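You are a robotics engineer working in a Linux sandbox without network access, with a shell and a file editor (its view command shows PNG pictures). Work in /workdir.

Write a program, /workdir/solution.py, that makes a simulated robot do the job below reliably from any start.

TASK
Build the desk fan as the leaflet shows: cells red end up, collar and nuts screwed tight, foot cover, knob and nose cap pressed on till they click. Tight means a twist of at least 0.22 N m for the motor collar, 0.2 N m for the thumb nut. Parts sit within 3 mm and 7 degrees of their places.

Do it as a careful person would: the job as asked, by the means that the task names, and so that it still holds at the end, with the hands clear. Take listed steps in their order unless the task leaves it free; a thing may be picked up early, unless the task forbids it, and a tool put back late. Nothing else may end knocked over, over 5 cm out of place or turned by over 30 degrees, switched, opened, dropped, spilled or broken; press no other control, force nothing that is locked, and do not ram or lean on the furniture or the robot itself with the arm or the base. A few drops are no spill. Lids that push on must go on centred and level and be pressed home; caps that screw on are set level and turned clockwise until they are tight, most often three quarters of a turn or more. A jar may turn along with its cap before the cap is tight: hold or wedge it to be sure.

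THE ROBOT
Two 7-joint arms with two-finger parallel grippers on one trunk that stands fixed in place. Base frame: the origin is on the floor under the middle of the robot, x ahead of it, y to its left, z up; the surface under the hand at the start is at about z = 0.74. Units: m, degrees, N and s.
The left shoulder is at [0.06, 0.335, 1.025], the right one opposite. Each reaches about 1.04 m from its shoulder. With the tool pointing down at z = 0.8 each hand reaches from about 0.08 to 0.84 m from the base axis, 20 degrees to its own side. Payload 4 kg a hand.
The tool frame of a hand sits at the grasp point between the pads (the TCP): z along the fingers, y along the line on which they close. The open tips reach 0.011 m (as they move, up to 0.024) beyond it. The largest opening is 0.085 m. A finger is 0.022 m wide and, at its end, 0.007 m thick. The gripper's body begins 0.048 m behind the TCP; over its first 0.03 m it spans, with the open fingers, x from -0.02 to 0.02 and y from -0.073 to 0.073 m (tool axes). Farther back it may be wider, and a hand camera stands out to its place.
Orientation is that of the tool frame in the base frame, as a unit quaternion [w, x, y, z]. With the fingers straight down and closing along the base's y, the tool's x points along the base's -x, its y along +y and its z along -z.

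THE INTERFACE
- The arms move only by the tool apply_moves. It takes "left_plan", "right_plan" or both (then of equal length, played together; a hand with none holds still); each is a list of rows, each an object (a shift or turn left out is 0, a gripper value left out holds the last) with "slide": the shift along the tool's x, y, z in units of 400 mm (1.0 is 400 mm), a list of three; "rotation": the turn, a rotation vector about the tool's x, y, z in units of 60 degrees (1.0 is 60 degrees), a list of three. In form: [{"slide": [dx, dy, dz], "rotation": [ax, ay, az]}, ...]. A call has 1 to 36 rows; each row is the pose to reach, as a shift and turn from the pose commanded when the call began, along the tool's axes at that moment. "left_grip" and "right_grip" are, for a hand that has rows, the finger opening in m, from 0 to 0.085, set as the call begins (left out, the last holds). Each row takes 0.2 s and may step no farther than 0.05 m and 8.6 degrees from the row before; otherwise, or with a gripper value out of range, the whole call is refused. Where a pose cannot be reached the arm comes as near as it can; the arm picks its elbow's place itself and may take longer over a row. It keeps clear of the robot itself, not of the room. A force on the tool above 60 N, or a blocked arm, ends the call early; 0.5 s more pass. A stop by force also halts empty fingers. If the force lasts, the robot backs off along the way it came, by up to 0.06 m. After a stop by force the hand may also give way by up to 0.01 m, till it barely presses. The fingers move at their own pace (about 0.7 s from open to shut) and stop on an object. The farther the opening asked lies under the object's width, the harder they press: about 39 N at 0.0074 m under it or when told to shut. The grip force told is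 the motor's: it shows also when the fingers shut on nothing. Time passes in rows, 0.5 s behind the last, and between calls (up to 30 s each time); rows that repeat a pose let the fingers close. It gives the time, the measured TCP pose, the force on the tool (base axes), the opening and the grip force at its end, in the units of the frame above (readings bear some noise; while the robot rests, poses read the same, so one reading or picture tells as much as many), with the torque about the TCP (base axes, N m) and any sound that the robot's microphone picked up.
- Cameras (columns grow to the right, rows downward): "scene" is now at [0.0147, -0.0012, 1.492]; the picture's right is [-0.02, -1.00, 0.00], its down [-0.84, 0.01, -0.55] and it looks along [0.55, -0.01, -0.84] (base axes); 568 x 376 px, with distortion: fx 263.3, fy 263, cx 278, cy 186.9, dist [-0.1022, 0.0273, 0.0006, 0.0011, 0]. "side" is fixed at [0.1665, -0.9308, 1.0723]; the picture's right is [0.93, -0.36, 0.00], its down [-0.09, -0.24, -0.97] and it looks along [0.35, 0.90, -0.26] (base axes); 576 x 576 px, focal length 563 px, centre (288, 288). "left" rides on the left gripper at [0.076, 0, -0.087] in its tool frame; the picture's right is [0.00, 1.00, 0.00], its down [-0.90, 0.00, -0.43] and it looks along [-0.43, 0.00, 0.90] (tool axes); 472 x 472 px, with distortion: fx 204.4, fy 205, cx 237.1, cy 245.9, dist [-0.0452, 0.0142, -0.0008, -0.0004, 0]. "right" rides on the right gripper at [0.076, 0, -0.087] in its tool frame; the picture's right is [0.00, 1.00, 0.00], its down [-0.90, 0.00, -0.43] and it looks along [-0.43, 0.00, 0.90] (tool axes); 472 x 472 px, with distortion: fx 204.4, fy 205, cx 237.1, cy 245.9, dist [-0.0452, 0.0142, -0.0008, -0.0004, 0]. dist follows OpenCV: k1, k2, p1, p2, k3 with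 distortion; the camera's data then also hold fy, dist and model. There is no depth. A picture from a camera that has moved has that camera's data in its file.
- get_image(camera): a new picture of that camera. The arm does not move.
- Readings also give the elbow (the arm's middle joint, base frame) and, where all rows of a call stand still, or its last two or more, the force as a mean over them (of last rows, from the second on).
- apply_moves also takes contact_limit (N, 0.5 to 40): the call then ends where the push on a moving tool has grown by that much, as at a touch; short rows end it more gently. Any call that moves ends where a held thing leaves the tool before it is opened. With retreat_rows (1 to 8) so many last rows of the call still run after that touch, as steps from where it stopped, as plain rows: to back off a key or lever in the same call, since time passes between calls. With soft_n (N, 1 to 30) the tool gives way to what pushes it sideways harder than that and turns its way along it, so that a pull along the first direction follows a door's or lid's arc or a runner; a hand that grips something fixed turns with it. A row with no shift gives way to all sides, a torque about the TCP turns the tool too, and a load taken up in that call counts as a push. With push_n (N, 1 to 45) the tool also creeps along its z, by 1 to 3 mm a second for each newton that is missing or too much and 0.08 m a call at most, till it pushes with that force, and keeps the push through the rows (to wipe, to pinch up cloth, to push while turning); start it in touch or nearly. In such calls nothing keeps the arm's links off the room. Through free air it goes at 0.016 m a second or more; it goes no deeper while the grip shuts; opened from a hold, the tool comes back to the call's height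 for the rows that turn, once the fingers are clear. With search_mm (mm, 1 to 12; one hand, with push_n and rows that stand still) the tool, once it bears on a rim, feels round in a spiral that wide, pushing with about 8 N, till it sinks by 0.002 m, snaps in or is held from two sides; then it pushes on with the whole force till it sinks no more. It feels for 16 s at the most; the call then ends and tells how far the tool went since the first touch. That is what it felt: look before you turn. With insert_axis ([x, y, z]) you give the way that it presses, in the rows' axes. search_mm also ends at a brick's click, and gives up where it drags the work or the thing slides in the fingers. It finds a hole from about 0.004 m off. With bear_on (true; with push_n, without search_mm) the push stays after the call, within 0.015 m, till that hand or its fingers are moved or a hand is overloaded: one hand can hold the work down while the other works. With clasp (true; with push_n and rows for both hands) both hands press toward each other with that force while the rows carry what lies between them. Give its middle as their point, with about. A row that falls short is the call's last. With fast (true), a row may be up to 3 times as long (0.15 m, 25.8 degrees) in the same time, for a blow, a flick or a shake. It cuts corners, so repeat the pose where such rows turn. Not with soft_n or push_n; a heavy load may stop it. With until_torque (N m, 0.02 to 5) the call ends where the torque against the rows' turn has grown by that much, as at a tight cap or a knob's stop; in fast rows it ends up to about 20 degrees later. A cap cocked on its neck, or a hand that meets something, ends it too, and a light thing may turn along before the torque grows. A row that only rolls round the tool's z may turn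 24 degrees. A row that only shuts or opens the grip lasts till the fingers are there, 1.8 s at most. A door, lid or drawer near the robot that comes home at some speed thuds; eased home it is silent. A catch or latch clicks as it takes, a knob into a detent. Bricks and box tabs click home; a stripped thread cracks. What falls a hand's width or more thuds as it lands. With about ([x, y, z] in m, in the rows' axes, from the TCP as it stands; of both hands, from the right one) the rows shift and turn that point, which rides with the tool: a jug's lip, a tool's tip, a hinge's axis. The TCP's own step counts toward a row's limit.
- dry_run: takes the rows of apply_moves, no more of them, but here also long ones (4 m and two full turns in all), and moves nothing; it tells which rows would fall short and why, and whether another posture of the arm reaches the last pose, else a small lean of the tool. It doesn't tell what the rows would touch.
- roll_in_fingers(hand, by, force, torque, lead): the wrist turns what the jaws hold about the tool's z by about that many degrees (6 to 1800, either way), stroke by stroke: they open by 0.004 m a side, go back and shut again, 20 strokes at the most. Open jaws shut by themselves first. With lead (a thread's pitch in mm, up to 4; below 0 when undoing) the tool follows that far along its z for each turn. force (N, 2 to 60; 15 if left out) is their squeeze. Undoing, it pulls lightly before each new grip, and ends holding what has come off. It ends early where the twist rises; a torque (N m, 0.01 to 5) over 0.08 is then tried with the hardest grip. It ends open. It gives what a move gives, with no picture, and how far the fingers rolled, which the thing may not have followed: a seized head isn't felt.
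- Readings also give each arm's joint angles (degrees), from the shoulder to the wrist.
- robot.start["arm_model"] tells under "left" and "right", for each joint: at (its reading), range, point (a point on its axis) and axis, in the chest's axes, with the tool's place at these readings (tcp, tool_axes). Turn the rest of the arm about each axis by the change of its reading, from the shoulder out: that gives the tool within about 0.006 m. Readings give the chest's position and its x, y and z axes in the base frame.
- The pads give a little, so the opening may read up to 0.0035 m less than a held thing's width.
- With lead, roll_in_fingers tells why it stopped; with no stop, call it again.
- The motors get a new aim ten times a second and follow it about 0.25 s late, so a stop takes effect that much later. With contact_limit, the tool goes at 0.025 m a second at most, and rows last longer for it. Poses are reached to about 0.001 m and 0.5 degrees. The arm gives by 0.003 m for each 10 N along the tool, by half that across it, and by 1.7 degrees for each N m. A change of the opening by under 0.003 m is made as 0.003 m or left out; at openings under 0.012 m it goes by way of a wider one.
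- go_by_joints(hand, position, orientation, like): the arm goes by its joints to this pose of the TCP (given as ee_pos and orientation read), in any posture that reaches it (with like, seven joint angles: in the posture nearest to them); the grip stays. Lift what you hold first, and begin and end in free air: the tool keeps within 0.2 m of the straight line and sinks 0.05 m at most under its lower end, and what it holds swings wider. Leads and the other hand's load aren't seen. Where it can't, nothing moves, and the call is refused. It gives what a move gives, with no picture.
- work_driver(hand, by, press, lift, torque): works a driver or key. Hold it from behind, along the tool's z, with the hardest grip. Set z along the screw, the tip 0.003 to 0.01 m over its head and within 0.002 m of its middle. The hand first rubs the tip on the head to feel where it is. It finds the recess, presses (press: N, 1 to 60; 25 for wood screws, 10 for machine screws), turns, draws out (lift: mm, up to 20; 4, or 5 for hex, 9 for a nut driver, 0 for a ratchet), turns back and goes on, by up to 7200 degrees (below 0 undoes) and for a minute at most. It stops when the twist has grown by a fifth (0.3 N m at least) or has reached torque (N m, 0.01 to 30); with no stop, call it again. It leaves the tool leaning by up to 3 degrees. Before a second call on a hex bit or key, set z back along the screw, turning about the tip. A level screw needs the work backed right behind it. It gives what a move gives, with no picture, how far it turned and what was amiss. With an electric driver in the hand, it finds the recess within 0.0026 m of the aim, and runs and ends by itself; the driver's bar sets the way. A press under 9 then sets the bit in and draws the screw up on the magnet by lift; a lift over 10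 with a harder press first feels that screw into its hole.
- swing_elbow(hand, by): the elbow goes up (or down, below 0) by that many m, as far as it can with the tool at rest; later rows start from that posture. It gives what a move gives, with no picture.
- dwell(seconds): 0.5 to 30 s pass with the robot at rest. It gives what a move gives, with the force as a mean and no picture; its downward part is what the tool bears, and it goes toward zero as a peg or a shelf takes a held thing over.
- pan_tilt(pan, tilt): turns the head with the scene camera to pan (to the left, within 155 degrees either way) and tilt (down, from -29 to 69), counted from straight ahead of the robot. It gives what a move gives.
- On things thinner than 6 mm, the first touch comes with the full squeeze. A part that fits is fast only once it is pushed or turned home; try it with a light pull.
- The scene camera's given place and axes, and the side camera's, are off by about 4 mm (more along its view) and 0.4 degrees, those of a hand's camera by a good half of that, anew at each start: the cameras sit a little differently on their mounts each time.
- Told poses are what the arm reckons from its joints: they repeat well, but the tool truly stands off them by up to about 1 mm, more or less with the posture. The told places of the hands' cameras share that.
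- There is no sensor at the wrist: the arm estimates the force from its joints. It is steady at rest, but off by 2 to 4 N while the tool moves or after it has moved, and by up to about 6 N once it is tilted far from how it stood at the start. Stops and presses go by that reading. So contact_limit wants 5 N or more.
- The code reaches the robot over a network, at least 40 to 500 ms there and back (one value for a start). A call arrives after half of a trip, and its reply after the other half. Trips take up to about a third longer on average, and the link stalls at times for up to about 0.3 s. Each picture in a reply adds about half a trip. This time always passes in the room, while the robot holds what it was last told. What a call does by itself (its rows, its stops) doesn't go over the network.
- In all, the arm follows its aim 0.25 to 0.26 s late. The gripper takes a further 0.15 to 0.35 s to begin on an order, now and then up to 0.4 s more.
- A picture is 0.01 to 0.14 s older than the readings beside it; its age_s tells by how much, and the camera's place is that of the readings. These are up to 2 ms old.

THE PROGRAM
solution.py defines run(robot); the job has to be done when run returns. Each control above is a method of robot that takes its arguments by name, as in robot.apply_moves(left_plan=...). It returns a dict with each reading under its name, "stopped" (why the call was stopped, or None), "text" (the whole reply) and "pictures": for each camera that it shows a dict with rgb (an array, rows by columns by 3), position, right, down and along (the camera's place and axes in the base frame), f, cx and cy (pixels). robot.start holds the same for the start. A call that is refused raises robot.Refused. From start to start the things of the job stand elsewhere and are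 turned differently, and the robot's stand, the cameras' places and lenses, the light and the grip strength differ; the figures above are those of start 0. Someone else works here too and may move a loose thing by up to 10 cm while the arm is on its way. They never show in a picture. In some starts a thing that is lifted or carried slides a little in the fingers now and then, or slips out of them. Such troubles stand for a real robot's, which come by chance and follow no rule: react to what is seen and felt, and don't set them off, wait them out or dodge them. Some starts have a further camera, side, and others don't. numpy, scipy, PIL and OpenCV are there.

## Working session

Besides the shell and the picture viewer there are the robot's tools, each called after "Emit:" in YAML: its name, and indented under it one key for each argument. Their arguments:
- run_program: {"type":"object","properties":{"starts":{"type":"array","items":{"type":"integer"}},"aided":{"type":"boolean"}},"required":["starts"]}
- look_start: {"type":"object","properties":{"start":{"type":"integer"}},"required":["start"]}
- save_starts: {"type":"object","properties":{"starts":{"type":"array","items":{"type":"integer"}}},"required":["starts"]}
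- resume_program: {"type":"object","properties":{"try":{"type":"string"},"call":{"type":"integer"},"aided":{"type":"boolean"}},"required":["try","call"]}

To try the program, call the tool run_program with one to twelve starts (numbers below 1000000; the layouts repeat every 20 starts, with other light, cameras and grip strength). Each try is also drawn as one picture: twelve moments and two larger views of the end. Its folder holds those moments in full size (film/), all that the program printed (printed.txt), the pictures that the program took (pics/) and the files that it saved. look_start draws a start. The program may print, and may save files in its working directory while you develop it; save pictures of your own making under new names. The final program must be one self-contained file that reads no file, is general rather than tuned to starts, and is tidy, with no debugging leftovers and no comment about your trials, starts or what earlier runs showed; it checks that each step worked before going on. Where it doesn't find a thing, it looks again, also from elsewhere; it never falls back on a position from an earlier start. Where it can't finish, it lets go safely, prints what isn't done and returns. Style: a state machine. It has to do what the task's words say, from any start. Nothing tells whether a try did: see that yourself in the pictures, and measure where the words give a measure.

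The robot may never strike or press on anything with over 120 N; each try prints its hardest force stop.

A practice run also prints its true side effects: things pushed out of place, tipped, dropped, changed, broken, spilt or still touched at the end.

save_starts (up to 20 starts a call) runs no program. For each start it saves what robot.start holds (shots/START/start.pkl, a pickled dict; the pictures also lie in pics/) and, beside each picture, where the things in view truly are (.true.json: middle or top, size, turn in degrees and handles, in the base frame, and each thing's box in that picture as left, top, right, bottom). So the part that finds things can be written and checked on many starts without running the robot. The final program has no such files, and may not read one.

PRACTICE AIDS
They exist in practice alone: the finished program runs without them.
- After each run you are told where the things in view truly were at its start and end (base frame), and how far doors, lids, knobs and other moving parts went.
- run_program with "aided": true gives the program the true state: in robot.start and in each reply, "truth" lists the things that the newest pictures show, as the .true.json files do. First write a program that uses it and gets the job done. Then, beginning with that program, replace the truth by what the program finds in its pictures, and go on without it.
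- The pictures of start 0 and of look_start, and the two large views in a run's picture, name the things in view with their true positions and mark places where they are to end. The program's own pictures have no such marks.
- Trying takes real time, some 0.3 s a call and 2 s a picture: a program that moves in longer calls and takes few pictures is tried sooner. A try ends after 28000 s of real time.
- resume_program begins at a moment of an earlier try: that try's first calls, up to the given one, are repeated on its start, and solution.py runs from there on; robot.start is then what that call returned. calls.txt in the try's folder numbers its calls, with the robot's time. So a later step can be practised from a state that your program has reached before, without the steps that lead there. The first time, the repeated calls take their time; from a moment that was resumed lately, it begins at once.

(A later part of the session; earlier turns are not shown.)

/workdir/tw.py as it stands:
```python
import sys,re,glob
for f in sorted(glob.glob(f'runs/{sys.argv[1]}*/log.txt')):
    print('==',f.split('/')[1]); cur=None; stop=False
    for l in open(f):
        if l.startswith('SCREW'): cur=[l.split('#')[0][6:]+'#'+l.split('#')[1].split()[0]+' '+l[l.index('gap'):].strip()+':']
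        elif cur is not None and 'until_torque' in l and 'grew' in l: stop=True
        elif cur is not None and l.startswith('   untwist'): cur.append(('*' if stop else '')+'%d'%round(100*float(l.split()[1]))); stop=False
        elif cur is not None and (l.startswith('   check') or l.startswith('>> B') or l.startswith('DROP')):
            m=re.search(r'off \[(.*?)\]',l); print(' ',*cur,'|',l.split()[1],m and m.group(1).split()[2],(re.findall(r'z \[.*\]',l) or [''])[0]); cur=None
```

Emit:
run_program:
  starts: [20,21,22,23,25,27,30,31,34,37,38,39]
  aided: true

```text
start 20: the program ran to its end; ended at 1746 s after 730 calls; force stops 0; side effects: none; picture: runs/023_start20/film.png
truly, at the start (base frame, m): desk fan motor middle [0.561, -0.266, 0.772], turned -100.0 degrees; blue cell middle [0.609, -0.409, 0.776], turned -93.0 degrees; blue cell middle [0.6, -0.476, 0.776], turned -101.0 degrees; speed switch middle [0.619, -0.344, 0.784], turned -99.0 degrees; white fan rotor middle [0.402, 0.105, 0.75], turned -71.0 degrees; fan drum middle [0.608, 0.118, 0.768], turned -87.0 degrees; front guard middle [0.422, 0.285, 0.747], turned -93.0 degrees; orange bush middle [0.488, -0.257, 0.748], turned -96.0 degrees; orange bush middle [0.481, -0.32, 0.748], turned -95.0 degrees; orange bush middle [0.471, -0.387, 0.748], turned -99.0 degrees; orange bush middle [0.458, -0.457, 0.748], turned -99.0 degrees; motor collar middle [0.629, -0.273, 0.751], turned -99.0 degrees; foot cover middle [0.632, 0.317, 0.76], turned -42.0 degrees; speed knob middle [0.54, -0.397, 0.751], turned -104.0 degrees; nose cap middle [0.551, -0.335, 0.75], turned -93.0 degrees; thumb nut middle [0.421, -0.247, 0.75], turned -93.0 degrees
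truly, at the end (base frame, m): desk fan motor middle [0.56, -0.09, 0.778], turned -71.0 degrees; blue cell middle [0.455, -0.054, 0.79], turned -18.0 degrees; blue cell middle [0.454, -0.126, 0.79], turned -12.0 degrees; speed switch middle [0.455, -0.09, 0.798], turned -91.0 degrees; white fan rotor middle [0.56, -0.09, 0.787], turned -87.0 degrees; fan drum middle [0.56, -0.091, 0.786], turned -90.0 degrees; front guard middle [0.56, -0.091, 0.821], turned -90.0 degrees; orange bush middle [0.62, -0.031, 0.821], turned -89.0 degrees; orange bush middle [0.5, -0.15, 0.821], turned -80.0 degrees; orange bush middle [0.501, -0.031, 0.821], turned -70.0 degrees; orange bush middle [0.619, -0.151, 0.821], turned -69.0 degrees; motor collar middle [0.56, -0.091, 0.767], turned -135.0 degrees; foot cover middle [0.455, -0.09, 0.793], turned -90.0 degrees; speed knob middle [0.455, -0.09, 0.835], turned -75.0 degrees; nose cap middle [0.56, -0.09, 0.805], turned -68.0 degrees; thumb nut middle [0.619, -0.15, 0.831], turned -131.0 degrees
The fan is built.
real 3595s

start 21: the program ran to its end; ended at 1861 s after 723 calls; force stops 0; side effects: none; picture: runs/023_start21/film.png
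truly, at the start (base frame, m): desk fan motor middle [0.574, -0.31, 0.772], turned -93.0 degrees; blue cell middle [0.64, -0.446, 0.776], turned -86.0 degrees; blue cell middle [0.639, -0.514, 0.776], turned -94.0 degrees; speed switch middle [0.642, -0.38, 0.784], turned -92.0 degrees; white fan rotor middle [0.444, 0.117, 0.75], turned -114.0 degrees; fan drum middle [0.624, 0.117, 0.768], turned -97.0 degrees; front guard middle [0.517, 0.305, 0.747], turned 3.0 degrees; orange bush middle [0.501, -0.309, 0.748], turned -89.0 degrees; orange bush middle [0.502, -0.373, 0.748], turned -87.0 degrees; orange bush middle [0.5, -0.441, 0.748], turned -92.0 degrees; orange bush middle [0.496, -0.511, 0.748], turned -92.0 degrees; motor collar middle [0.643, -0.308, 0.751], turned -92.0 degrees; foot cover middle [0.77, 0.33, 0.76], turned -146.0 degrees; speed knob middle [0.57, -0.442, 0.751], turned -97.0 degrees; nose cap middle [0.573, -0.379, 0.75], turned -86.0 degrees; thumb nut middle [0.433, -0.308, 0.75], turned -86.0 degrees
truly, at the end (base frame, m): desk fan motor middle [0.61, -0.09, 0.778], turned -64.0 degrees; blue cell middle [0.505, -0.125, 0.79], turned 2.0 degrees; blue cell middle [0.505, -0.053, 0.79], turned -4.0 degrees; speed switch middle [0.505, -0.089, 0.798], turned -90.0 degrees; white fan rotor middle [0.61, -0.09, 0.787], turned -130.0 degrees; fan drum middle [0.61, -0.09, 0.786], turned -90.0 degrees; front guard middle [0.61, -0.09, 0.821], turned 0.0 degrees; orange bush middle [0.55, -0.149, 0.821], turned -75.0 degrees; orange bush middle [0.551, -0.031, 0.821], turned -57.0 degrees; orange bush middle [0.67, -0.031, 0.821], turned -31.0 degrees; orange bush middle [0.669, -0.151, 0.821], turned -61.0 degrees; motor collar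 middle [0.61, -0.09, 0.767], turned -134.0 degrees; foot cover middle [0.505, -0.089, 0.793], turned 90.0 degrees; speed knob middle [0.505, -0.089, 0.835], turned -52.0 degrees; nose cap middle [0.61, -0.09, 0.805], turned -57.0 degrees; thumb nut middle [0.67, -0.031, 0.831], turned -90.0 degrees
The fan is built.
real 3903s

start 22: the program ran to its end; ended at 856 s after 307 calls; force stops 0; side effects: none; picture: runs/023_start22/film.png
truly, at the start (base frame, m): desk fan motor middle [0.501, -0.26, 0.772], turned -98.0 degrees; blue cell middle [0.557, -0.4, 0.776], turned -90.0 degrees; blue cell middle [0.55, -0.468, 0.776], turned -98.0 degrees; speed switch middle [0.564, -0.335, 0.784], turned -96.0 degrees; white fan rotor middle [0.402, 0.105, 0.75], turned -101.0 degrees; fan drum middle [0.58, 0.087, 0.768], turned -87.0 degrees; front guard middle [0.403, 0.295, 0.747], turned -84.0 degrees; orange bush middle [0.428, -0.254, 0.748], turned -93.0 degrees; orange bush middle [0.425, -0.317, 0.748], turned -92.0 degrees; orange bush middle [0.418, -0.385, 0.748], turned -96.0 degrees; orange bush middle [0.408, -0.455, 0.748], turned -96.0 degrees; motor collar middle [0.57, -0.263, 0.751], turned -97.0 degrees; foot cover middle [0.563, 0.272, 0.76], turned -93.0 degrees; speed knob middle [0.487, -0.392, 0.751], turned -101.0 degrees; nose cap middle [0.495, -0.329, 0.75], turned -90.0 degrees; thumb nut middle [0.361, -0.248, 0.75], turned -90.0 degrees
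truly, at the end (base frame, m): desk fan motor middle [0.51, -0.091, 0.778], turned -87.0 degrees; blue cell middle [0.405, -0.125, 0.79], turned -12.0 degrees; blue cell middle [0.405, -0.054, 0.79], turned -11.0 degrees; speed switch middle [0.405, -0.09, 0.798], turned -90.0 degrees; white fan rotor middle [0.402, 0.105, 0.75], turned -101.0 degrees; fan drum middle [0.58, 0.087, 0.768], turned -87.0 degrees; front guard middle [0.403, 0.295, 0.747], turned -84.0 degrees; orange bush middle [0.428, -0.254, 0.748], turned -93.0 degrees; orange bush middle [0.425, -0.317, 0.748], turned -92.0 degrees; orange bush middle [0.386, -0.301, 0.748], turned -95.0 degrees; orange bush middle [0.408, -0.455, 0.748], turned -96.0 degrees; motor collar middle [0.51, -0.09, 0.767], turned -128.0 degrees; foot cover middle [0.583, 0.273, 0.774], turned 90.0 degrees; speed knob middle [0.487, -0.392, 0.751], turned -101.0 degrees; nose cap middle [0.495, -0.329, 0.75], turned -90.0 degrees; thumb nut middle [0.361, -0.248, 0.75], turned -90.0 degrees
The foot cover has slid in the fingers.
The foot cover has slid in the fingers.
The foot cover has slid in the fingers.
The foot cover has slid in the fingers.
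The foot cover has slid in the fingers.
Giving up: the foot cover does not go into its place
Not done: foot cover, speed knob, rotor, nose cap, drum, front guard, bush, bush, bush, bush, thumb nut, thumb nut, thumb nut, thumb nut
real 1393s

start 23: the program ran to its end; ended at 1917 s after 783 calls; force stops 0; side effects: none; picture: runs/023_start23/film.png
truly, at the start (base frame, m): desk fan motor middle [0.624, -0.224, 0.772], turned -89.0 degrees; blue cell middle [0.701, -0.354, 0.776], turned -81.0 degrees; blue cell middle [0.706, -0.422, 0.776], turned -89.0 degrees; speed switch middle [0.698, -0.289, 0.784], turned -87.0 degrees; white fan rotor middle [0.495, 0.111, 0.75], turned -179.0 degrees; fan drum middle [0.742, 0.152, 0.768], turned -95.0 degrees; front guard middle [0.494, 0.297, 0.747], turned -15.0 degrees; orange bush middle [0.551, -0.23, 0.748], turned -84.0 degrees; orange bush middle [0.558, -0.293, 0.748], turned -83.0 degrees; orange bush middle [0.561, -0.361, 0.748], turned -87.0 degrees; orange bush middle [0.563, -0.431, 0.748], turned -87.0 degrees; motor collar middle [0.692, -0.217, 0.751], turned -88.0 degrees; foot cover middle [0.678, 0.355, 0.76], turned -168.0 degrees; speed knob middle [0.631, -0.357, 0.751], turned -92.0 degrees; nose cap middle [0.629, -0.293, 0.75], turned -81.0 degrees; thumb nut middle [0.484, -0.234, 0.75], turned -81.0 degrees
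truly, at the end (base frame, m): desk fan motor middle [0.66, -0.04, 0.778], turned -71.0 degrees; blue cell middle [0.554, -0.076, 0.79], turned -100.0 degrees; blue cell middle [0.555, -0.003, 0.79], turned 0.0 degrees; speed switch middle [0.555, -0.04, 0.798], turned -90.0 degrees; white fan rotor middle [0.66, -0.041, 0.787], turned -179.0 degrees; fan drum middle [0.66, -0.04, 0.786], turned -90.0 degrees; front guard middle [0.66, -0.04, 0.821], turned 0.0 degrees; orange bush middle [0.719, -0.1, 0.821], turned -160.0 degrees; orange bush middle [0.719, 0.019, 0.821], turned -47.0 degrees; orange bush middle [0.6, -0.099, 0.821], turned -66.0 degrees; orange bush middle [0.601, 0.019, 0.821], turned -30.0 degrees; motor collar middle [0.66, -0.04, 0.767], turned -139.0 degrees; foot cover middle [0.555, -0.039, 0.793], turned -91.0 degrees; speed knob middle [0.555, -0.04, 0.835], turned -57.0 degrees; nose cap middle [0.66, -0.04, 0.805], turned -62.0 degrees; thumb nut middle [0.6, -0.099, 0.831], turned -156.0 degrees
The cell has slipped out of the fingers.
The foot cover has slid in the fingers.
The thumb nut has slid in the fingers.
The fan is built.
real 3912s

start 25: the program ran to its end; ended at 2220 s after 843 calls; force stops 0; side effects: none; picture: runs/023_start25/film.png
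truly, at the start (base frame, m): desk fan motor middle [0.579, -0.246, 0.772], turned -84.0 degrees; blue cell middle [0.666, -0.369, 0.776], turned -76.0 degrees; blue cell middle [0.676, -0.436, 0.776], turned -85.0 degrees; speed switch middle [0.657, -0.304, 0.784], turned -83.0 degrees; white fan rotor middle [0.469, 0.157, 0.75], turned -107.0 degrees; fan drum middle [0.649, 0.169, 0.768], turned -87.0 degrees; front guard middle [0.503, 0.34, 0.747], turned -90.0 degrees; orange bush middle [0.506, -0.257, 0.748], turned -79.0 degrees; orange bush middle [0.518, -0.32, 0.748], turned -78.0 degrees; orange bush middle [0.527, -0.387, 0.748], turned -82.0 degrees; orange bush middle [0.535, -0.457, 0.748], turned -82.0 degrees; motor collar middle [0.646, -0.233, 0.751], turned -83.0 degrees; foot cover middle [0.663, 0.337, 0.76], turned -147.0 degrees; speed knob middle [0.596, -0.377, 0.751], turned -87.0 degrees; nose cap middle [0.589, -0.314, 0.75], turned -77.0 degrees; thumb nut middle [0.439, -0.268, 0.75], turned -76.0 degrees
truly, at the end (base frame, m): desk fan motor middle [0.61, -0.041, 0.778], turned -71.0 degrees; blue cell middle [0.506, -0.004, 0.79], turned -1.0 degrees; blue cell middle [0.505, -0.076, 0.79], turned 4.0 degrees; speed switch middle [0.505, -0.04, 0.798], turned -90.0 degrees; white fan rotor middle [0.61, -0.041, 0.787], turned -107.0 degrees; fan drum middle [0.611, -0.04, 0.786], turned -90.0 degrees; front guard middle [0.611, -0.04, 0.821], turned -91.0 degrees; orange bush middle [0.551, 0.019, 0.821], turned -65.0 degrees; orange bush middle [0.67, 0.018, 0.821], turned -32.0 degrees; orange bush middle [0.55, -0.1, 0.821], turned -64.0 degrees; orange bush middle [0.669, -0.101, 0.821], turned -46.0 degrees; motor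 collar middle [0.61, -0.041, 0.767], turned -140.0 degrees; foot cover middle [0.505, -0.04, 0.793], turned -91.0 degrees; speed knob middle [0.505, -0.04, 0.835], turned -58.0 degrees; nose cap middle [0.61, -0.041, 0.805], turned -47.0 degrees; thumb nut middle [0.669, -0.1, 0.831], turned -113.0 degrees
The foot cover has slipped out of the fingers.
The drum has slipped out of the fingers.
The fan is built.
real 4436s

start 27: the program ran to its end; ended at 1631 s after 723 calls; force stops 0; side effects: none; picture: runs/023_start27/film.png
truly, at the start (base frame, m): desk fan motor middle [0.687, -0.354, 0.772], turned -92.0 degrees; blue cell middle [0.755, -0.489, 0.776], turned -85.0 degrees; blue cell middle [0.756, -0.557, 0.776], turned -93.0 degrees; speed switch middle [0.757, -0.423, 0.784], turned -91.0 degrees; white fan rotor middle [0.519, 0.006, 0.75], turned -80.0 degrees; fan drum middle [0.686, 0.007, 0.768], turned -85.0 degrees; front guard middle [0.493, 0.191, 0.747], turned 108.0 degrees; orange bush middle [0.614, -0.355, 0.748], turned -88.0 degrees; orange bush middle [0.616, -0.419, 0.748], turned -86.0 degrees; orange bush middle [0.616, -0.486, 0.748], turned -91.0 degrees; orange bush middle [0.613, -0.557, 0.748], turned -91.0 degrees; motor collar middle [0.756, -0.351, 0.751], turned -91.0 degrees; foot cover middle [0.758, 0.249, 0.76], turned 12.0 degrees; speed knob middle [0.685, -0.487, 0.751], turned -96.0 degrees; nose cap middle [0.687, -0.424, 0.75], turned -85.0 degrees; thumb nut middle [0.546, -0.355, 0.75], turned -85.0 degrees
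truly, at the end (base frame, m): desk fan motor middle [0.66, -0.19, 0.778], turned -78.0 degrees; blue cell middle [0.555, -0.154, 0.79], turned 5.0 degrees; blue cell middle [0.554, -0.225, 0.79], turned -154.0 degrees; speed switch middle [0.555, -0.189, 0.798], turned -90.0 degrees; white fan rotor middle [0.659, -0.191, 0.787], turned -106.0 degrees; fan drum middle [0.66, -0.191, 0.786], turned -90.0 degrees; front guard middle [0.66, -0.191, 0.821], turned 89.0 degrees; orange bush middle [0.599, -0.249, 0.821], turned -74.0 degrees; orange bush middle [0.719, -0.25, 0.821], turned -48.0 degrees; orange bush middle [0.72, -0.131, 0.821], turned -60.0 degrees; orange bush middle [0.601, -0.13, 0.821], turned -58.0 degrees; motor collar middle [0.66, -0.19, 0.767], turned -41.0 degrees; foot cover middle [0.555, -0.189, 0.793], turned -90.0 degrees; speed knob middle [0.555, -0.189, 0.835], turned -66.0 degrees; nose cap middle [0.66, -0.19, 0.805], turned -56.0 degrees; thumb nut middle [0.6, -0.249, 0.831], turned -99.0 degrees
The foot cover has slid in the fingers.
The fan is built.
real 3231s

start 30: the program ran to its end; ended at 1850 s after 774 calls; force stops 0; side effects: none; picture: runs/023_start30/film.png
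truly, at the start (base frame, m): desk fan motor middle [0.627, -0.319, 0.772], turned -86.0 degrees; blue cell middle [0.708, -0.446, 0.776], turned -79.0 degrees; blue cell middle [0.715, -0.513, 0.776], turned -87.0 degrees; speed switch middle [0.702, -0.38, 0.784], turned -85.0 degrees; white fan rotor middle [0.487, 0.029, 0.75], turned 17.0 degrees; fan drum middle [0.71, 0.098, 0.768], turned 78.0 degrees; front guard middle [0.501, 0.302, 0.747], turned 172.0 degrees; orange bush middle [0.554, -0.327, 0.748], turned -82.0 degrees; orange bush middle [0.562, -0.39, 0.748], turned -81.0 degrees; orange bush middle [0.569, -0.458, 0.748], turned -85.0 degrees; orange bush middle [0.573, -0.528, 0.748], turned -85.0 degrees; motor collar middle [0.694, -0.309, 0.751], turned -86.0 degrees; foot cover middle [0.902, 0.246, 0.76], turned -172.0 degrees; speed knob middle [0.638, -0.451, 0.751], turned -90.0 degrees; nose cap middle [0.633, -0.388, 0.75], turned -79.0 degrees; thumb nut middle [0.486, -0.334, 0.75], turned -79.0 degrees
truly, at the end (base frame, m): desk fan motor middle [0.66, -0.141, 0.778], turned -66.0 degrees; blue cell middle [0.555, -0.103, 0.79], turned 11.0 degrees; blue cell middle [0.555, -0.176, 0.79], turned 2.0 degrees; speed switch middle [0.555, -0.14, 0.798], turned -91.0 degrees; white fan rotor middle [0.66, -0.141, 0.787], turned 2.0 degrees; fan drum middle [0.66, -0.14, 0.786], turned 90.0 degrees; front guard middle [0.66, -0.14, 0.821], turned 179.0 degrees; orange bush middle [0.6, -0.199, 0.821], turned -61.0 degrees; orange bush middle [0.72, -0.081, 0.821], turned -64.0 degrees; orange bush middle [0.601, -0.081, 0.821], turned -31.0 degrees; orange bush middle [0.719, -0.201, 0.821], turned -43.0 degrees; motor collar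 middle [0.66, -0.141, 0.767], turned -136.0 degrees; foot cover middle [0.555, -0.14, 0.793], turned 90.0 degrees; speed knob middle [0.555, -0.14, 0.835], turned -60.0 degrees; nose cap middle [0.66, -0.141, 0.805], turned -64.0 degrees; thumb nut middle [0.719, -0.2, 0.831], turned -87.0 degrees
The foot cover has slid in the fingers.
The fan is built.
real 4038s

start 31: the program ran to its end; ended at 888 s after 378 calls; force stops 0; side effects: none; picture: runs/023_start31/film.png
truly, at the start (base frame, m): desk fan motor middle [0.653, -0.165, 0.772], turned -100.0 degrees; blue cell middle [0.703, -0.307, 0.776], turned -92.0 degrees; blue cell middle [0.694, -0.375, 0.776], turned -101.0 degrees; speed switch middle [0.713, -0.242, 0.784], turned -99.0 degrees; white fan rotor middle [0.495, 0.209, 0.75], turned 2.0 degrees; fan drum middle [0.709, 0.208, 0.768], turned -85.0 degrees; front guard middle [0.596, 0.381, 0.747], turned -91.0 degrees; orange bush middle [0.581, -0.155, 0.748], turned -95.0 degrees; orange bush middle [0.574, -0.219, 0.748], turned -94.0 degrees; orange bush middle [0.564, -0.286, 0.748], turned -98.0 degrees; orange bush middle [0.552, -0.356, 0.748], turned -98.0 degrees; motor collar middle [0.721, -0.171, 0.751], turned -99.0 degrees; foot cover middle [0.875, 0.366, 0.76], turned -132.0 degrees; speed knob middle [0.633, -0.296, 0.751], turned -104.0 degrees; nose cap middle [0.644, -0.233, 0.75], turned -93.0 degrees; thumb nut middle [0.513, -0.147, 0.75], turned -92.0 degrees
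truly, at the end (base frame, m): desk fan motor middle [0.661, 0.009, 0.778], turned -40.0 degrees; blue cell middle [0.703, -0.307, 0.776], turned -92.0 degrees; blue cell middle [0.694, -0.375, 0.776], turned -101.0 degrees; speed switch middle [0.713, -0.242, 0.784], turned -99.0 degrees; white fan rotor middle [0.495, 0.209, 0.75], turned 2.0 degrees; fan drum middle [0.709, 0.208, 0.768], turned -85.0 degrees; front guard middle [0.596, 0.381, 0.747], turned -91.0 degrees; orange bush middle [0.581, -0.155, 0.748], turned -95.0 degrees; orange bush middle [0.574, -0.219, 0.748], turned -94.0 degrees; orange bush middle [0.564, -0.286, 0.748], turned -98.0 degrees; orange bush middle [0.552, -0.356, 0.748], turned -98.0 degrees; motor collar middle [0.66, 0.01, 0.767], turned -78.0 degrees; foot cover middle [0.875, 0.366, 0.76], turned -132.0 degrees; speed knob middle [0.633, -0.296, 0.751], turned -104.0 degrees; nose cap middle [0.644, -0.233, 0.75], turned -93.0 degrees; thumb nut middle [0.513, -0.147, 0.75], turned -92.0 degrees
Giving up: the speed switch is not to be found
Not done: speed switch, cell, cell, foot cover, speed knob, rotor, nose cap, drum, front guard, bush, bush, bush, bush, thumb nut, thumb nut, thumb nut, thumb nut
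real 1261s

start 34: the program ran to its end; ended at 1786 s after 746 calls; force stops 0; side effects: none; picture: runs/023_start34/film.png
truly, at the start (base frame, m): desk fan motor middle [0.644, -0.327, 0.772], turned -99.0 degrees; blue cell middle [0.696, -0.468, 0.776], turned -91.0 degrees; blue cell middle [0.689, -0.536, 0.776], turned -100.0 degrees; speed switch middle [0.705, -0.403, 0.784], turned -98.0 degrees; white fan rotor middle [0.456, 0.039, 0.75], turned -133.0 degrees; fan drum middle [0.718, 0.062, 0.768], turned 89.0 degrees; front guard middle [0.537, 0.236, 0.747], turned -99.0 degrees; orange bush middle [0.571, -0.319, 0.748], turned -94.0 degrees; orange bush middle [0.566, -0.383, 0.748], turned -93.0 degrees; orange bush middle [0.558, -0.45, 0.748], turned -97.0 degrees; orange bush middle [0.547, -0.52, 0.748], turned -97.0 degrees; motor collar middle [0.712, -0.332, 0.751], turned -98.0 degrees; foot cover middle [0.875, 0.233, 0.76], turned 26.0 degrees; speed knob middle [0.627, -0.458, 0.751], turned -102.0 degrees; nose cap middle [0.636, -0.395, 0.75], turned -92.0 degrees; thumb nut middle [0.504, -0.312, 0.75], turned -91.0 degrees
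truly, at the end (base frame, m): desk fan motor middle [0.661, -0.141, 0.778], turned -88.0 degrees; blue cell middle [0.555, -0.176, 0.79], turned -3.0 degrees; blue cell middle [0.556, -0.103, 0.79], turned -10.0 degrees; speed switch middle [0.555, -0.14, 0.798], turned -90.0 degrees; white fan rotor middle [0.66, -0.141, 0.787], turned -149.0 degrees; fan drum middle [0.661, -0.141, 0.786], turned 90.0 degrees; front guard middle [0.66, -0.141, 0.821], turned -91.0 degrees; orange bush middle [0.719, -0.201, 0.821], turned -80.0 degrees; orange bush middle [0.721, -0.082, 0.821], turned -79.0 degrees; orange bush middle [0.601, -0.081, 0.821], turned -53.0 degrees; orange bush middle [0.601, -0.2, 0.821], turned -67.0 degrees; motor collar middle [0.66, -0.141, 0.767], turned -130.0 degrees; foot cover middle [0.555, -0.14, 0.793], turned 90.0 degrees; speed knob middle [0.555, -0.14, 0.835], turned -73.0 degrees; nose cap middle [0.661, -0.141, 0.805], turned -77.0 degrees; thumb nut middle [0.6, -0.2, 0.831], turned -114.0 degrees
The fan is built.
real 3894s

start 37: the program ran to its end; ended at 1955 s after 865 calls; force stops 0; side effects: none; picture: runs/023_start37/film.png
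truly, at the start (base frame, m): desk fan motor middle [0.546, -0.277, 0.772], turned -101.0 degrees; blue cell middle [0.592, -0.42, 0.776], turned -94.0 degrees; blue cell middle [0.582, -0.488, 0.776], turned -102.0 degrees; speed switch middle [0.604, -0.356, 0.784], turned -100.0 degrees; white fan rotor middle [0.416, 0.164, 0.75], turned -91.0 degrees; fan drum middle [0.586, 0.174, 0.768], turned -87.0 degrees; front guard middle [0.426, 0.335, 0.747], turned -87.0 degrees; orange bush middle [0.474, -0.266, 0.748], turned -97.0 degrees; orange bush middle [0.466, -0.329, 0.748], turned -95.0 degrees; orange bush middle [0.455, -0.396, 0.748], turned -99.0 degrees; orange bush middle [0.441, -0.466, 0.748], turned -100.0 degrees; motor collar middle [0.614, -0.284, 0.751], turned -100.0 degrees; foot cover middle [0.75, 0.346, 0.76], turned -75.0 degrees; speed knob middle [0.523, -0.407, 0.751], turned -105.0 degrees; nose cap middle [0.535, -0.345, 0.75], turned -94.0 degrees; thumb nut middle [0.407, -0.256, 0.75], turned -94.0 degrees
truly, at the end (base frame, m): desk fan motor middle [0.56, -0.04, 0.778], turned -73.0 degrees; blue cell middle [0.455, -0.076, 0.79], turned -4.0 degrees; blue cell middle [0.455, -0.004, 0.79], turned -8.0 degrees; speed switch middle [0.455, -0.039, 0.798], turned -90.0 degrees; white fan rotor middle [0.56, -0.04, 0.787], turned -91.0 degrees; fan drum middle [0.56, -0.041, 0.786], turned -90.0 degrees; front guard middle [0.558, -0.039, 0.821], turned -82.0 degrees; orange bush middle [0.619, 0.019, 0.821], turned -92.0 degrees; orange bush middle [0.5, 0.019, 0.821], turned -81.0 degrees; orange bush middle [0.5, -0.099, 0.821], turned -68.0 degrees; orange bush middle [0.619, -0.1, 0.821], turned -54.0 degrees;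 motor collar middle [0.56, -0.04, 0.767], turned -134.0 degrees; foot cover middle [0.455, -0.039, 0.793], turned -91.0 degrees; speed knob middle [0.455, -0.039, 0.835], turned -60.0 degrees; nose cap middle [0.56, -0.04, 0.805], turned -65.0 degrees; thumb nut middle [0.5, -0.099, 0.831], turned -113.0 degrees
The foot cover has slipped out of the fingers.
The foot cover has slid in the fingers.
The fan is built.
real 4004s

start 38: the program ran to its end; ended at 507 s after 218 calls; force stops 0; side effects: none; picture: runs/023_start38/film.png
truly, at the start (base frame, m): desk fan motor middle [0.584, -0.396, 0.772], turned -96.0 degrees; blue cell middle [0.642, -0.535, 0.776], turned -89.0 degrees; blue cell middle [0.637, -0.603, 0.776], turned -97.0 degrees; speed switch middle [0.648, -0.47, 0.784], turned -95.0 degrees; white fan rotor middle [0.418, -0.015, 0.75], turned -81.0 degrees; fan drum middle [0.607, 0.009, 0.768], turned -94.0 degrees; front guard middle [0.392, 0.163, 0.747], turned -174.0 degrees; orange bush middle [0.511, -0.391, 0.748], turned -92.0 degrees; orange bush middle [0.509, -0.455, 0.748], turned -91.0 degrees; orange bush middle [0.503, -0.522, 0.748], turned -95.0 degrees; orange bush middle [0.495, -0.593, 0.748], turned -95.0 degrees; motor collar middle [0.653, -0.398, 0.751], turned -96.0 degrees; foot cover middle [0.617, 0.203, 0.76], turned -113.0 degrees; speed knob middle [0.572, -0.528, 0.751], turned -100.0 degrees; nose cap middle [0.579, -0.465, 0.75], turned -89.0 degrees; thumb nut middle [0.444, -0.386, 0.75], turned -89.0 degrees
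truly, at the end (base frame, m): desk fan motor middle [0.56, -0.191, 0.778], turned -85.0 degrees; blue cell middle [0.454, -0.226, 0.79], turned -3.0 degrees; blue cell middle [0.455, -0.154, 0.79], turned 7.0 degrees; speed switch middle [0.455, -0.19, 0.798], turned -90.0 degrees; white fan rotor middle [0.418, -0.015, 0.75], turned -81.0 degrees; fan drum middle [0.607, 0.009, 0.768], turned -94.0 degrees; front guard middle [0.392, 0.163, 0.747], turned -174.0 degrees; orange bush middle [0.511, -0.391, 0.748], turned -92.0 degrees; orange bush middle [0.509, -0.455, 0.748], turned -91.0 degrees; orange bush middle [0.503, -0.522, 0.748], turned -95.0 degrees; orange bush middle [0.495, -0.593, 0.748], turned -95.0 degrees; motor collar middle [0.56, -0.19, 0.767], turned -45.0 degrees; foot cover middle [0.618, 0.203, 0.798], turned 135.0 degrees; speed knob middle [0.572, -0.528, 0.751], turned -100.0 degrees; nose cap middle [0.579, -0.465, 0.75], turned -89.0 degrees; thumb nut middle [0.444, -0.386, 0.75], turned -89.0 degrees
Blocked: the arm fell short
Blocked: the arm fell short
Blocked: the arm fell short
Blocked: the arm fell short
Blocked: the arm fell short
Blocked: the arm fell short
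Blocked: the arm fell short
Blocked: the arm fell short
Blocked: the arm fell short
Blocked: the arm fell short
Blocked: the arm fell short
Blocked: the arm fell short
Blocked: the arm fell short
Giving up: the foot cover does not go into its place
Not done: foot cover, speed knob, rotor, nose cap, drum, front guard, bush, bush, bush, bush, thumb nut, thumb nut, thumb nut, thumb nut
real 802s

start 39: the program ran to its end; ended at 1882 s after 735 calls; force stops 0; side effects: none; picture: runs/023_start39/film.png
truly, at the start (base frame, m): desk fan motor middle [0.646, -0.291, 0.772], turned -101.0 degrees; blue cell middle [0.692, -0.435, 0.776], turned -94.0 degrees; blue cell middle [0.682, -0.502, 0.776], turned -102.0 degrees; speed switch middle [0.704, -0.37, 0.784], turned -100.0 degrees; white fan rotor middle [0.444, 0.168, 0.75], turned 78.0 degrees; fan drum middle [0.672, 0.123, 0.768], turned -93.0 degrees; front guard middle [0.578, 0.343, 0.747], turned -93.0 degrees; orange bush middle [0.574, -0.281, 0.748], turned -97.0 degrees; orange bush middle [0.566, -0.344, 0.748], turned -95.0 degrees; orange bush middle [0.555, -0.411, 0.748], turned -100.0 degrees; orange bush middle [0.541, -0.48, 0.748], turned -100.0 degrees; motor collar middle [0.714, -0.299, 0.751], turned -100.0 degrees; foot cover middle [0.773, 0.293, 0.76], turned -125.0 degrees; speed knob middle [0.623, -0.422, 0.751], turned -105.0 degrees; nose cap middle [0.635, -0.36, 0.75], turned -94.0 degrees; thumb nut middle [0.507, -0.27, 0.75], turned -94.0 degrees
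truly, at the end (base frame, m): desk fan motor middle [0.61, -0.09, 0.778], turned -70.0 degrees; blue cell middle [0.505, -0.053, 0.79], turned -3.0 degrees; blue cell middle [0.505, -0.126, 0.79], turned -12.0 degrees; speed switch middle [0.505, -0.089, 0.798], turned -91.0 degrees; white fan rotor middle [0.61, -0.09, 0.787], turned 63.0 degrees; fan drum middle [0.611, -0.09, 0.786], turned -91.0 degrees; front guard middle [0.61, -0.09, 0.821], turned -90.0 degrees; orange bush middle [0.55, -0.149, 0.821], turned -79.0 degrees; orange bush middle [0.551, -0.03, 0.821], turned -66.0 degrees; orange bush middle [0.669, -0.15, 0.821], turned -69.0 degrees; orange bush middle [0.67, -0.031, 0.821], turned -54.0 degrees; motor collar middle [0.61, -0.09, 0.767], turned -154.0 degrees; foot cover middle [0.505, -0.089, 0.793], turned 89.0 degrees; speed knob middle [0.505, -0.089, 0.835], turned -60.0 degrees; nose cap middle [0.61, -0.09, 0.805], turned -71.0 degrees; thumb nut middle [0.55, -0.149, 0.831], turned -141.0 degrees
The foot cover has slid in the fingers.
The fan is built.
real 3958s
```

```bash
cd /workdir && cp -r src src_023
grep -A32 '^LOOK front guard' runs/023_start37/log.txt | cut -c1-220 | head -44
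```

```text
LOOK front guard #394 t=860 r=1245 
   locate front guard [427.9 334.5 739.3] t0.3 y2 c0.98 e0.48 n1211 h0 m0.47 TRUTH d=[ 2.  -0.5 -0.7] tilt 0 yaw -87.0 z [0.74, 0.754]
MAKE_PLAN front guard #399 t=872 r=1254 
   plan 0.1s left seat 0 cost 0.1 w36 tip [0.  0.  5.3] | lean 0 tw 2 op 50 fall 0.0 c 0.0 [427.9 334.5 739.3] t0.3 y-178 | lean 0 tw 35 op 50 fall 0.0 c 0.1 [560.1 -40.4 813.7] t0.0 y179
PICK front guard #399 t=872 r=1254 
   still True [427.8 335.2 739.1] t0.1 y-178 c0.92 e0.32 n516 h0 m0.30 TRUTH d=[ 1.8  0.2 -0.9] tilt 0 yaw -87.0 z [0.74, 0.754]
      #402 4 {'contact_limit': 8} [427.9 335.1 767.1] w 0.0503 F [-0.2, -0.6, 2.7] T [-0.27, 0.31, 0.21]  
   load [-0.  -0.8 19.2] [-0.1  0.3  0.5] w 0.036 [  0.75 443.  ] TRUTH d=[ 1.7  1.2 -1. ] tilt 0 yaw -87.0 z [0.74, 0.754]
CARRY front guard #405 t=879 r=1260 
   load [ 0.4 -0.7 19.2] [-0.2  0.4  0.4] w 0.0357 [  0.62 443.  ] TRUTH d=[ 1.9 -0.  -0.9] tilt 0 yaw -85.0 z [0.851, 0.866]
   base [560.7 -40.7 740. ] -1.7 [  0.35 734.  ]
INSERT front guard #407 t=886 r=1268 
      #409 9 {'contact_limit': 6} [560.7 -41.4 865.5] w 0.0357 F [1.0, 0.1, 0.8] T [-0.18, 0.16, 0.1]  row 3: the force on the tool changed by as much as was asked
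      #410 2 {'push_n': 8, 'search_mm': 4} [559.  -47.  855.5] w 0.0357 F [0.4, 0.3, 2.6] T [-0.07, 0.3, 0.15]  row 2: it sank and bears again, or is held from two sides the left tool went since the first touch: [-0.002,
      #412 5 {'contact_limit': 6} [559.1 -47.3 855.2] w 0.0357 F [-0.5, 0.7, 1.5] T [-0.23, 0.15, 0.11]  row 3: the force on the tool changed by as much as was asked
      #413 2 {'push_n': 20, 'search_mm': 4} [555.6 -47.  846.3] w 0.0357 F [-1.1, 0.4, 1.3] T [-0.37, 0.15, 0.03]  row 2: it sank and bears again, or is held from two sides the left tool went since the first touch: [-0.0
      #415 3 {'contact_limit': 6} [555.7 -47.2 846.3] w 0.0357 F [-0.8, 0.3, 1.0] T [-0.34, 0.15, 0.02]  row 3: the force on the tool changed by as much as was asked
BACK_OFF front guard #415 t=905 r=1354 gap 4.4
CARRY front guard #416 t=906 r=1357 
      swing {'hand': 'left', 'by': 0.016839578359364032} None [46.1, 49.2, 16.0, 63.2, -9.7, 66.2, -30.7]
   load [-0.2 -0.7 19.2] [-0.3 -0.1  0. ] w 0.0357 [  0.61 441.  ] TRUTH d=[ 0.9 -0.5 -1.3] tilt 1 yaw -85.0 z [0.85, 0.867]
   base [562.  -41.  740.1] -1.93 [  0.42 740.  ]
INSERT front guard #419 t=909 r=1362 
      #421 9 {'contact_limit': 6} [561.9 -42.6 865. ] w 0.0357 F [2.5, 0.1, 2.8] T [-0.22, 0.31, 0.08]  row 3: the force on the tool changed by as much as was asked
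      #422 2 {'push_n': 8, 'search_mm': 4} [560.  -44.8 854.7] w 0.0357 F [0.2, -0.8, 0.9] T [0.07, 0.21, 0.24]  row 2: it sank and bears again, or is held from two sides the left tool went since the first touch: [-0.002
      #424 5 {'contact_limit': 6} [560.3 -45.5 854.7] w 0.0357 F [0.5, -2.0, 2.0] T [0.31, 0.33, 0.3]  row 3: the force on the tool changed by as much as was asked
      #425 2 {'push_n': 20, 'search_mm': 4} [565.3 -44.8 846.8] w 0.0357 F [-0.9, -0.9, -0.1] T [-0.04, 0.04, 0.06]  row 2: it sank and bears again, or is held from two sides the left tool went since the first touch: [0.
      #427 3 {'contact_limit': 6} [565.5 -44.6 846.8] w 0.0357 F [-1.1, 0.0, 0.0] T [-0.21, -0.08, 0.04]  row 3: the force on the tool changed by as much as was asked
BACK_OFF front guard #427 t=929 r=1442 gap 4.8
NEW_GOAL front guard #428 t=930 r=1446 
   plan 0.1s left seat None cost 0.1 w36 tip [-0.2  0.7  5.6] | lean 0 tw 2 op 50 fall 0.0 c 0.0 [427.9 334.5 739.3] t0.3 y-178 | lean 0 tw 5 op 50 fall 0.0 c 2.4 [459.  191.1 740. ] t0.0 y165
CARRY front guard #428 t=930 r=1446 
   load [ 0.1 -0.6 19.1] [-0.1 -0.6  0.5] w 0.0357 [  0.55 444.  ] TRUTH d=[ 1.5  0.8 -1.4] tilt 2 yaw -97.0 z [0.753, 0.771]
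--
LOOK front guard #432 t=938 r=1456 
   locate front guard [458.5 188.8 739.1] t0.1 y164 c0.86 e0.54 n1247 h0 m0.46 TRUTH d=[ 1.5 -1.2 -0.9] tilt 0 yaw -97.0 z [0.74, 0.754]
MAKE_PLAN front guard #437 t=944 r=1461 
   plan 0.1s left seat 0 cost 0.1 w36 tip [0.  0.  5.3] | lean 0 tw 4 op 50 fall 0.0 c 0.0 [458.5 188.8 739.1] t0.1 y164 | lean 0 tw 35 op 50 fall 0.0 c 0.1 [562.  -41.  813.8] t0.0 y178
PICK front guard #437 t=944 r=1461 
   still True [458.6 189.1 738.5] t0.1 y164 c0.84 e0.30 n517 h0 m0.25 TRUTH d=[ 1.6 -0.9 -1.5] tilt 0 yaw -97.0 z [0.74, 0.754]
      #440 4 {'contact_limit': 8} [458.3 189.6 766.3] w 0.0503 F [1.7, -0.3, 1.7] T [-0.1, 0.31, 0.1]  
   load [ 0.2 -0.7 19.1] [ 0.3 -0.1  0.5] w 0.0357 [  0.64 444.  ] TRUTH d=[ 1.9  0.8 -1.5] tilt 0 yaw -97.0 z [0.74, 0.754]
CARRY front guard #443 t=951 r=1468 
   load [ 0.1 -1.  19. ] [ 0.1 -0.2  0.7] w 0.0357 [  0.6 441. ] TRUTH d=[ 1.4  0.  -1. ] tilt 0 yaw -83.0 z [0.853, 0.868]
```

```bash
cd /workdir && grep -n -E 'search (speed switch|cell)|mount' runs/023_start31/log.txt | grep -v amount | cut -c1-250 | head -12; echo; grep -n -m1 -A28 '^LOOK foot cover' runs/023_start38/log.txt | cut -c1-330
```

```text
3:   mount 59.1s [659.8  11.9 740.3] 0.07 [   0.79 3644.  ] [ 2.5  2.1 -4.9] [-0.    0.07  0.1 ] [-0.07  0.03  4.75]
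6:   mount 63.5s [661.4  10.  740.9] 0.04 [   0.7 3638. ] [ 1.7  1.  -3.7] [0.17 0.03 0.18] [-0.07  0.05  4.84]
12:   search cell 13.5s: 
13:   search speed switch 15.1s: 
78:   search speed switch 1.4s: 
79:   search speed switch 8.3s: 
80:   search speed switch 0.6s: 
81:   search speed switch 0.3s: 
83:   search speed switch 3.1s: [ 879.8 -204.6  820. ] t180.0 y89 c0.49 e0.47 n141 h0 m0.23
86:   search speed switch 10.3s: 
89:   search speed switch 2.0s: [ 885.1 -214.   820. ] t179.9 y112 c0.53 e0.42 n198 h0 m0.23
91:   search speed switch 12.8s: 

118:LOOK foot cover #180 t=437 r=747 
119-      swing {'hand': 'left', 'by': 0.03157695151457374} None [-6.0, 35.1, -15.7, 134.7, -9.0, -13.4, 17.7]
120-   locate foot cover [649.2 188.3 760. ] t90.3 y156 c0.95 e0.93 n389 h1.0 m1.02 TRUTH d=[ 0.5 -1.2 -0.2] tilt 90 yaw -113.0 z [0.74, 0.78]
121-MAKE_PLAN foot cover #186 t=451 r=756 
122-   plan 8.1s left seat None cost 4.1 w69 tip [ 1.5 39.5 34.5] | lean 45 tw 57 op 83 fall 0.0 c 1.9 [649.2 188.3 760. ] t90.3 y156 | lean 45 tw 82 op 83 fall 0.0 c 2.2 [642. 177. 798.] t90.0 y-135
123-PICK foot cover #186 t=451 r=764 
124-   still True [649.2 188.4 760. ] t90.3 y128 c0.93 e0.71 n254 h0 m0.66 TRUTH d=[ 0.4 -1.1 -0.1] tilt 90 yaw -113.0 z [0.74, 0.78]
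125-      #189 7 {'contact_limit': 8} [637.5 248.8 773.3] w 0.0852 F [-0.4, -0.6, 2.3] T [0.12, 0.05, 0.16]  
126-   load [-0.4  0.4  6.1] [-0.   0.3  0.2] w 0.0688 [  0.61 240.  ] TRUTH d=[-0.8 -2.5 -0.7] tilt 90 yaw -113.0 z [0.74, 0.78]
127-CARRY foot cover #192 t=467 r=775 
128-   load [-1.5  0.4  4.8] [-0.2 -0.1  0.3] w 0.0688 [  0.78 240.  ] TRUTH d=[-0.6 -1.3 -1.9] tilt 90 yaw -110.0 z [0.756, 0.873]
129-PUT_DOWN foot cover #194 t=471 r=780 
130-      #195 6 {'contact_limit': 6} [608.8 193.2 848.3] w 0.0688 F [-0.1, -1.4, 2.6] T [-0.02, -0.1, 0.26]  
131-LOOK foot cover #196 t=475 r=783 
132-      swing {'hand': 'left', 'by': 0.06690597647937568} None [45.7, 46.2, 14.5, 97.8, 54.5, 43.4, -124.2]
133-   locate foot cover [642.5 176.9 797.6] t90.3 y-135 c0.93 e0.94 n268 h1.0 m1.01 TRUTH d=[ 0.1 -1.6 -0.6] tilt 90 yaw 135.0 z [0.74, 0.856]
134-MAKE_PLAN foot cover #202 t=486 r=790 
135-   plan 0.1s left seat 0 cost 4.6 w40 tip [ 0.  10.6 51.2] | lean 53 tw 124 op 54 fall 0.0 c 3.2 [642.5 176.9 797.6] t90.3 y45 | lean 37 tw -50 op 54 fall 0.0 c 1.3 [ 454.5 -189.1  761. ] t0.0 y180
136-PICK foot cover #202 t=486 r=790 
137-      swing {'hand': 'left', 'by': 0.042643490885285434} None [25.1, 31.9, 18.7, 96.8, 165.7, -46.1, -167.0]
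138-      #204 30 {'left_grip': 0.054} [574.1 220.9 885.1] w 0.054 F [-0.1, 0.3, 0.5] T [-0.16, 0.02, 0.2]   left hand out of reach, approached as far as the arm can: row 14 (row 14: joint 7 at its end (1 is at the shoulder); short by 0.001 m and 5.0 degrees)
139->> Blocked: the arm fell short
140-BACK_OFF foot cover #204 t=492 r=794 
141-      #205 3 {} [573.8 221.5 887. ] w 0.054 F [-0.8, -0.7, 1.5] T [0.09, -0.03, 0.18]   left hand out of reach, approached as far as the arm can: row 1 (row 1: joint 7 at its end (1 is at the shoulder); short by 0.008 m and 0.0 degrees)
142->> Blocked: the arm fell short
143-BACK_OFF foot cover #205 t=493 r=794 
144-      #206 3 {} [573.8 221.7 889.7] w 0.054 F [-0.8, -1.1, 1.2] T [0.07, -0.03, 0.23]   left hand out of reach, approached as far as the arm can: row 1 (row 1: joint 7 at its end (1 is at the shoulder); short by 0.008 m and 0.0 degrees)
145->> Blocked: the arm fell short
146-BACK_OFF foot cover #206 t=494 r=795 
```

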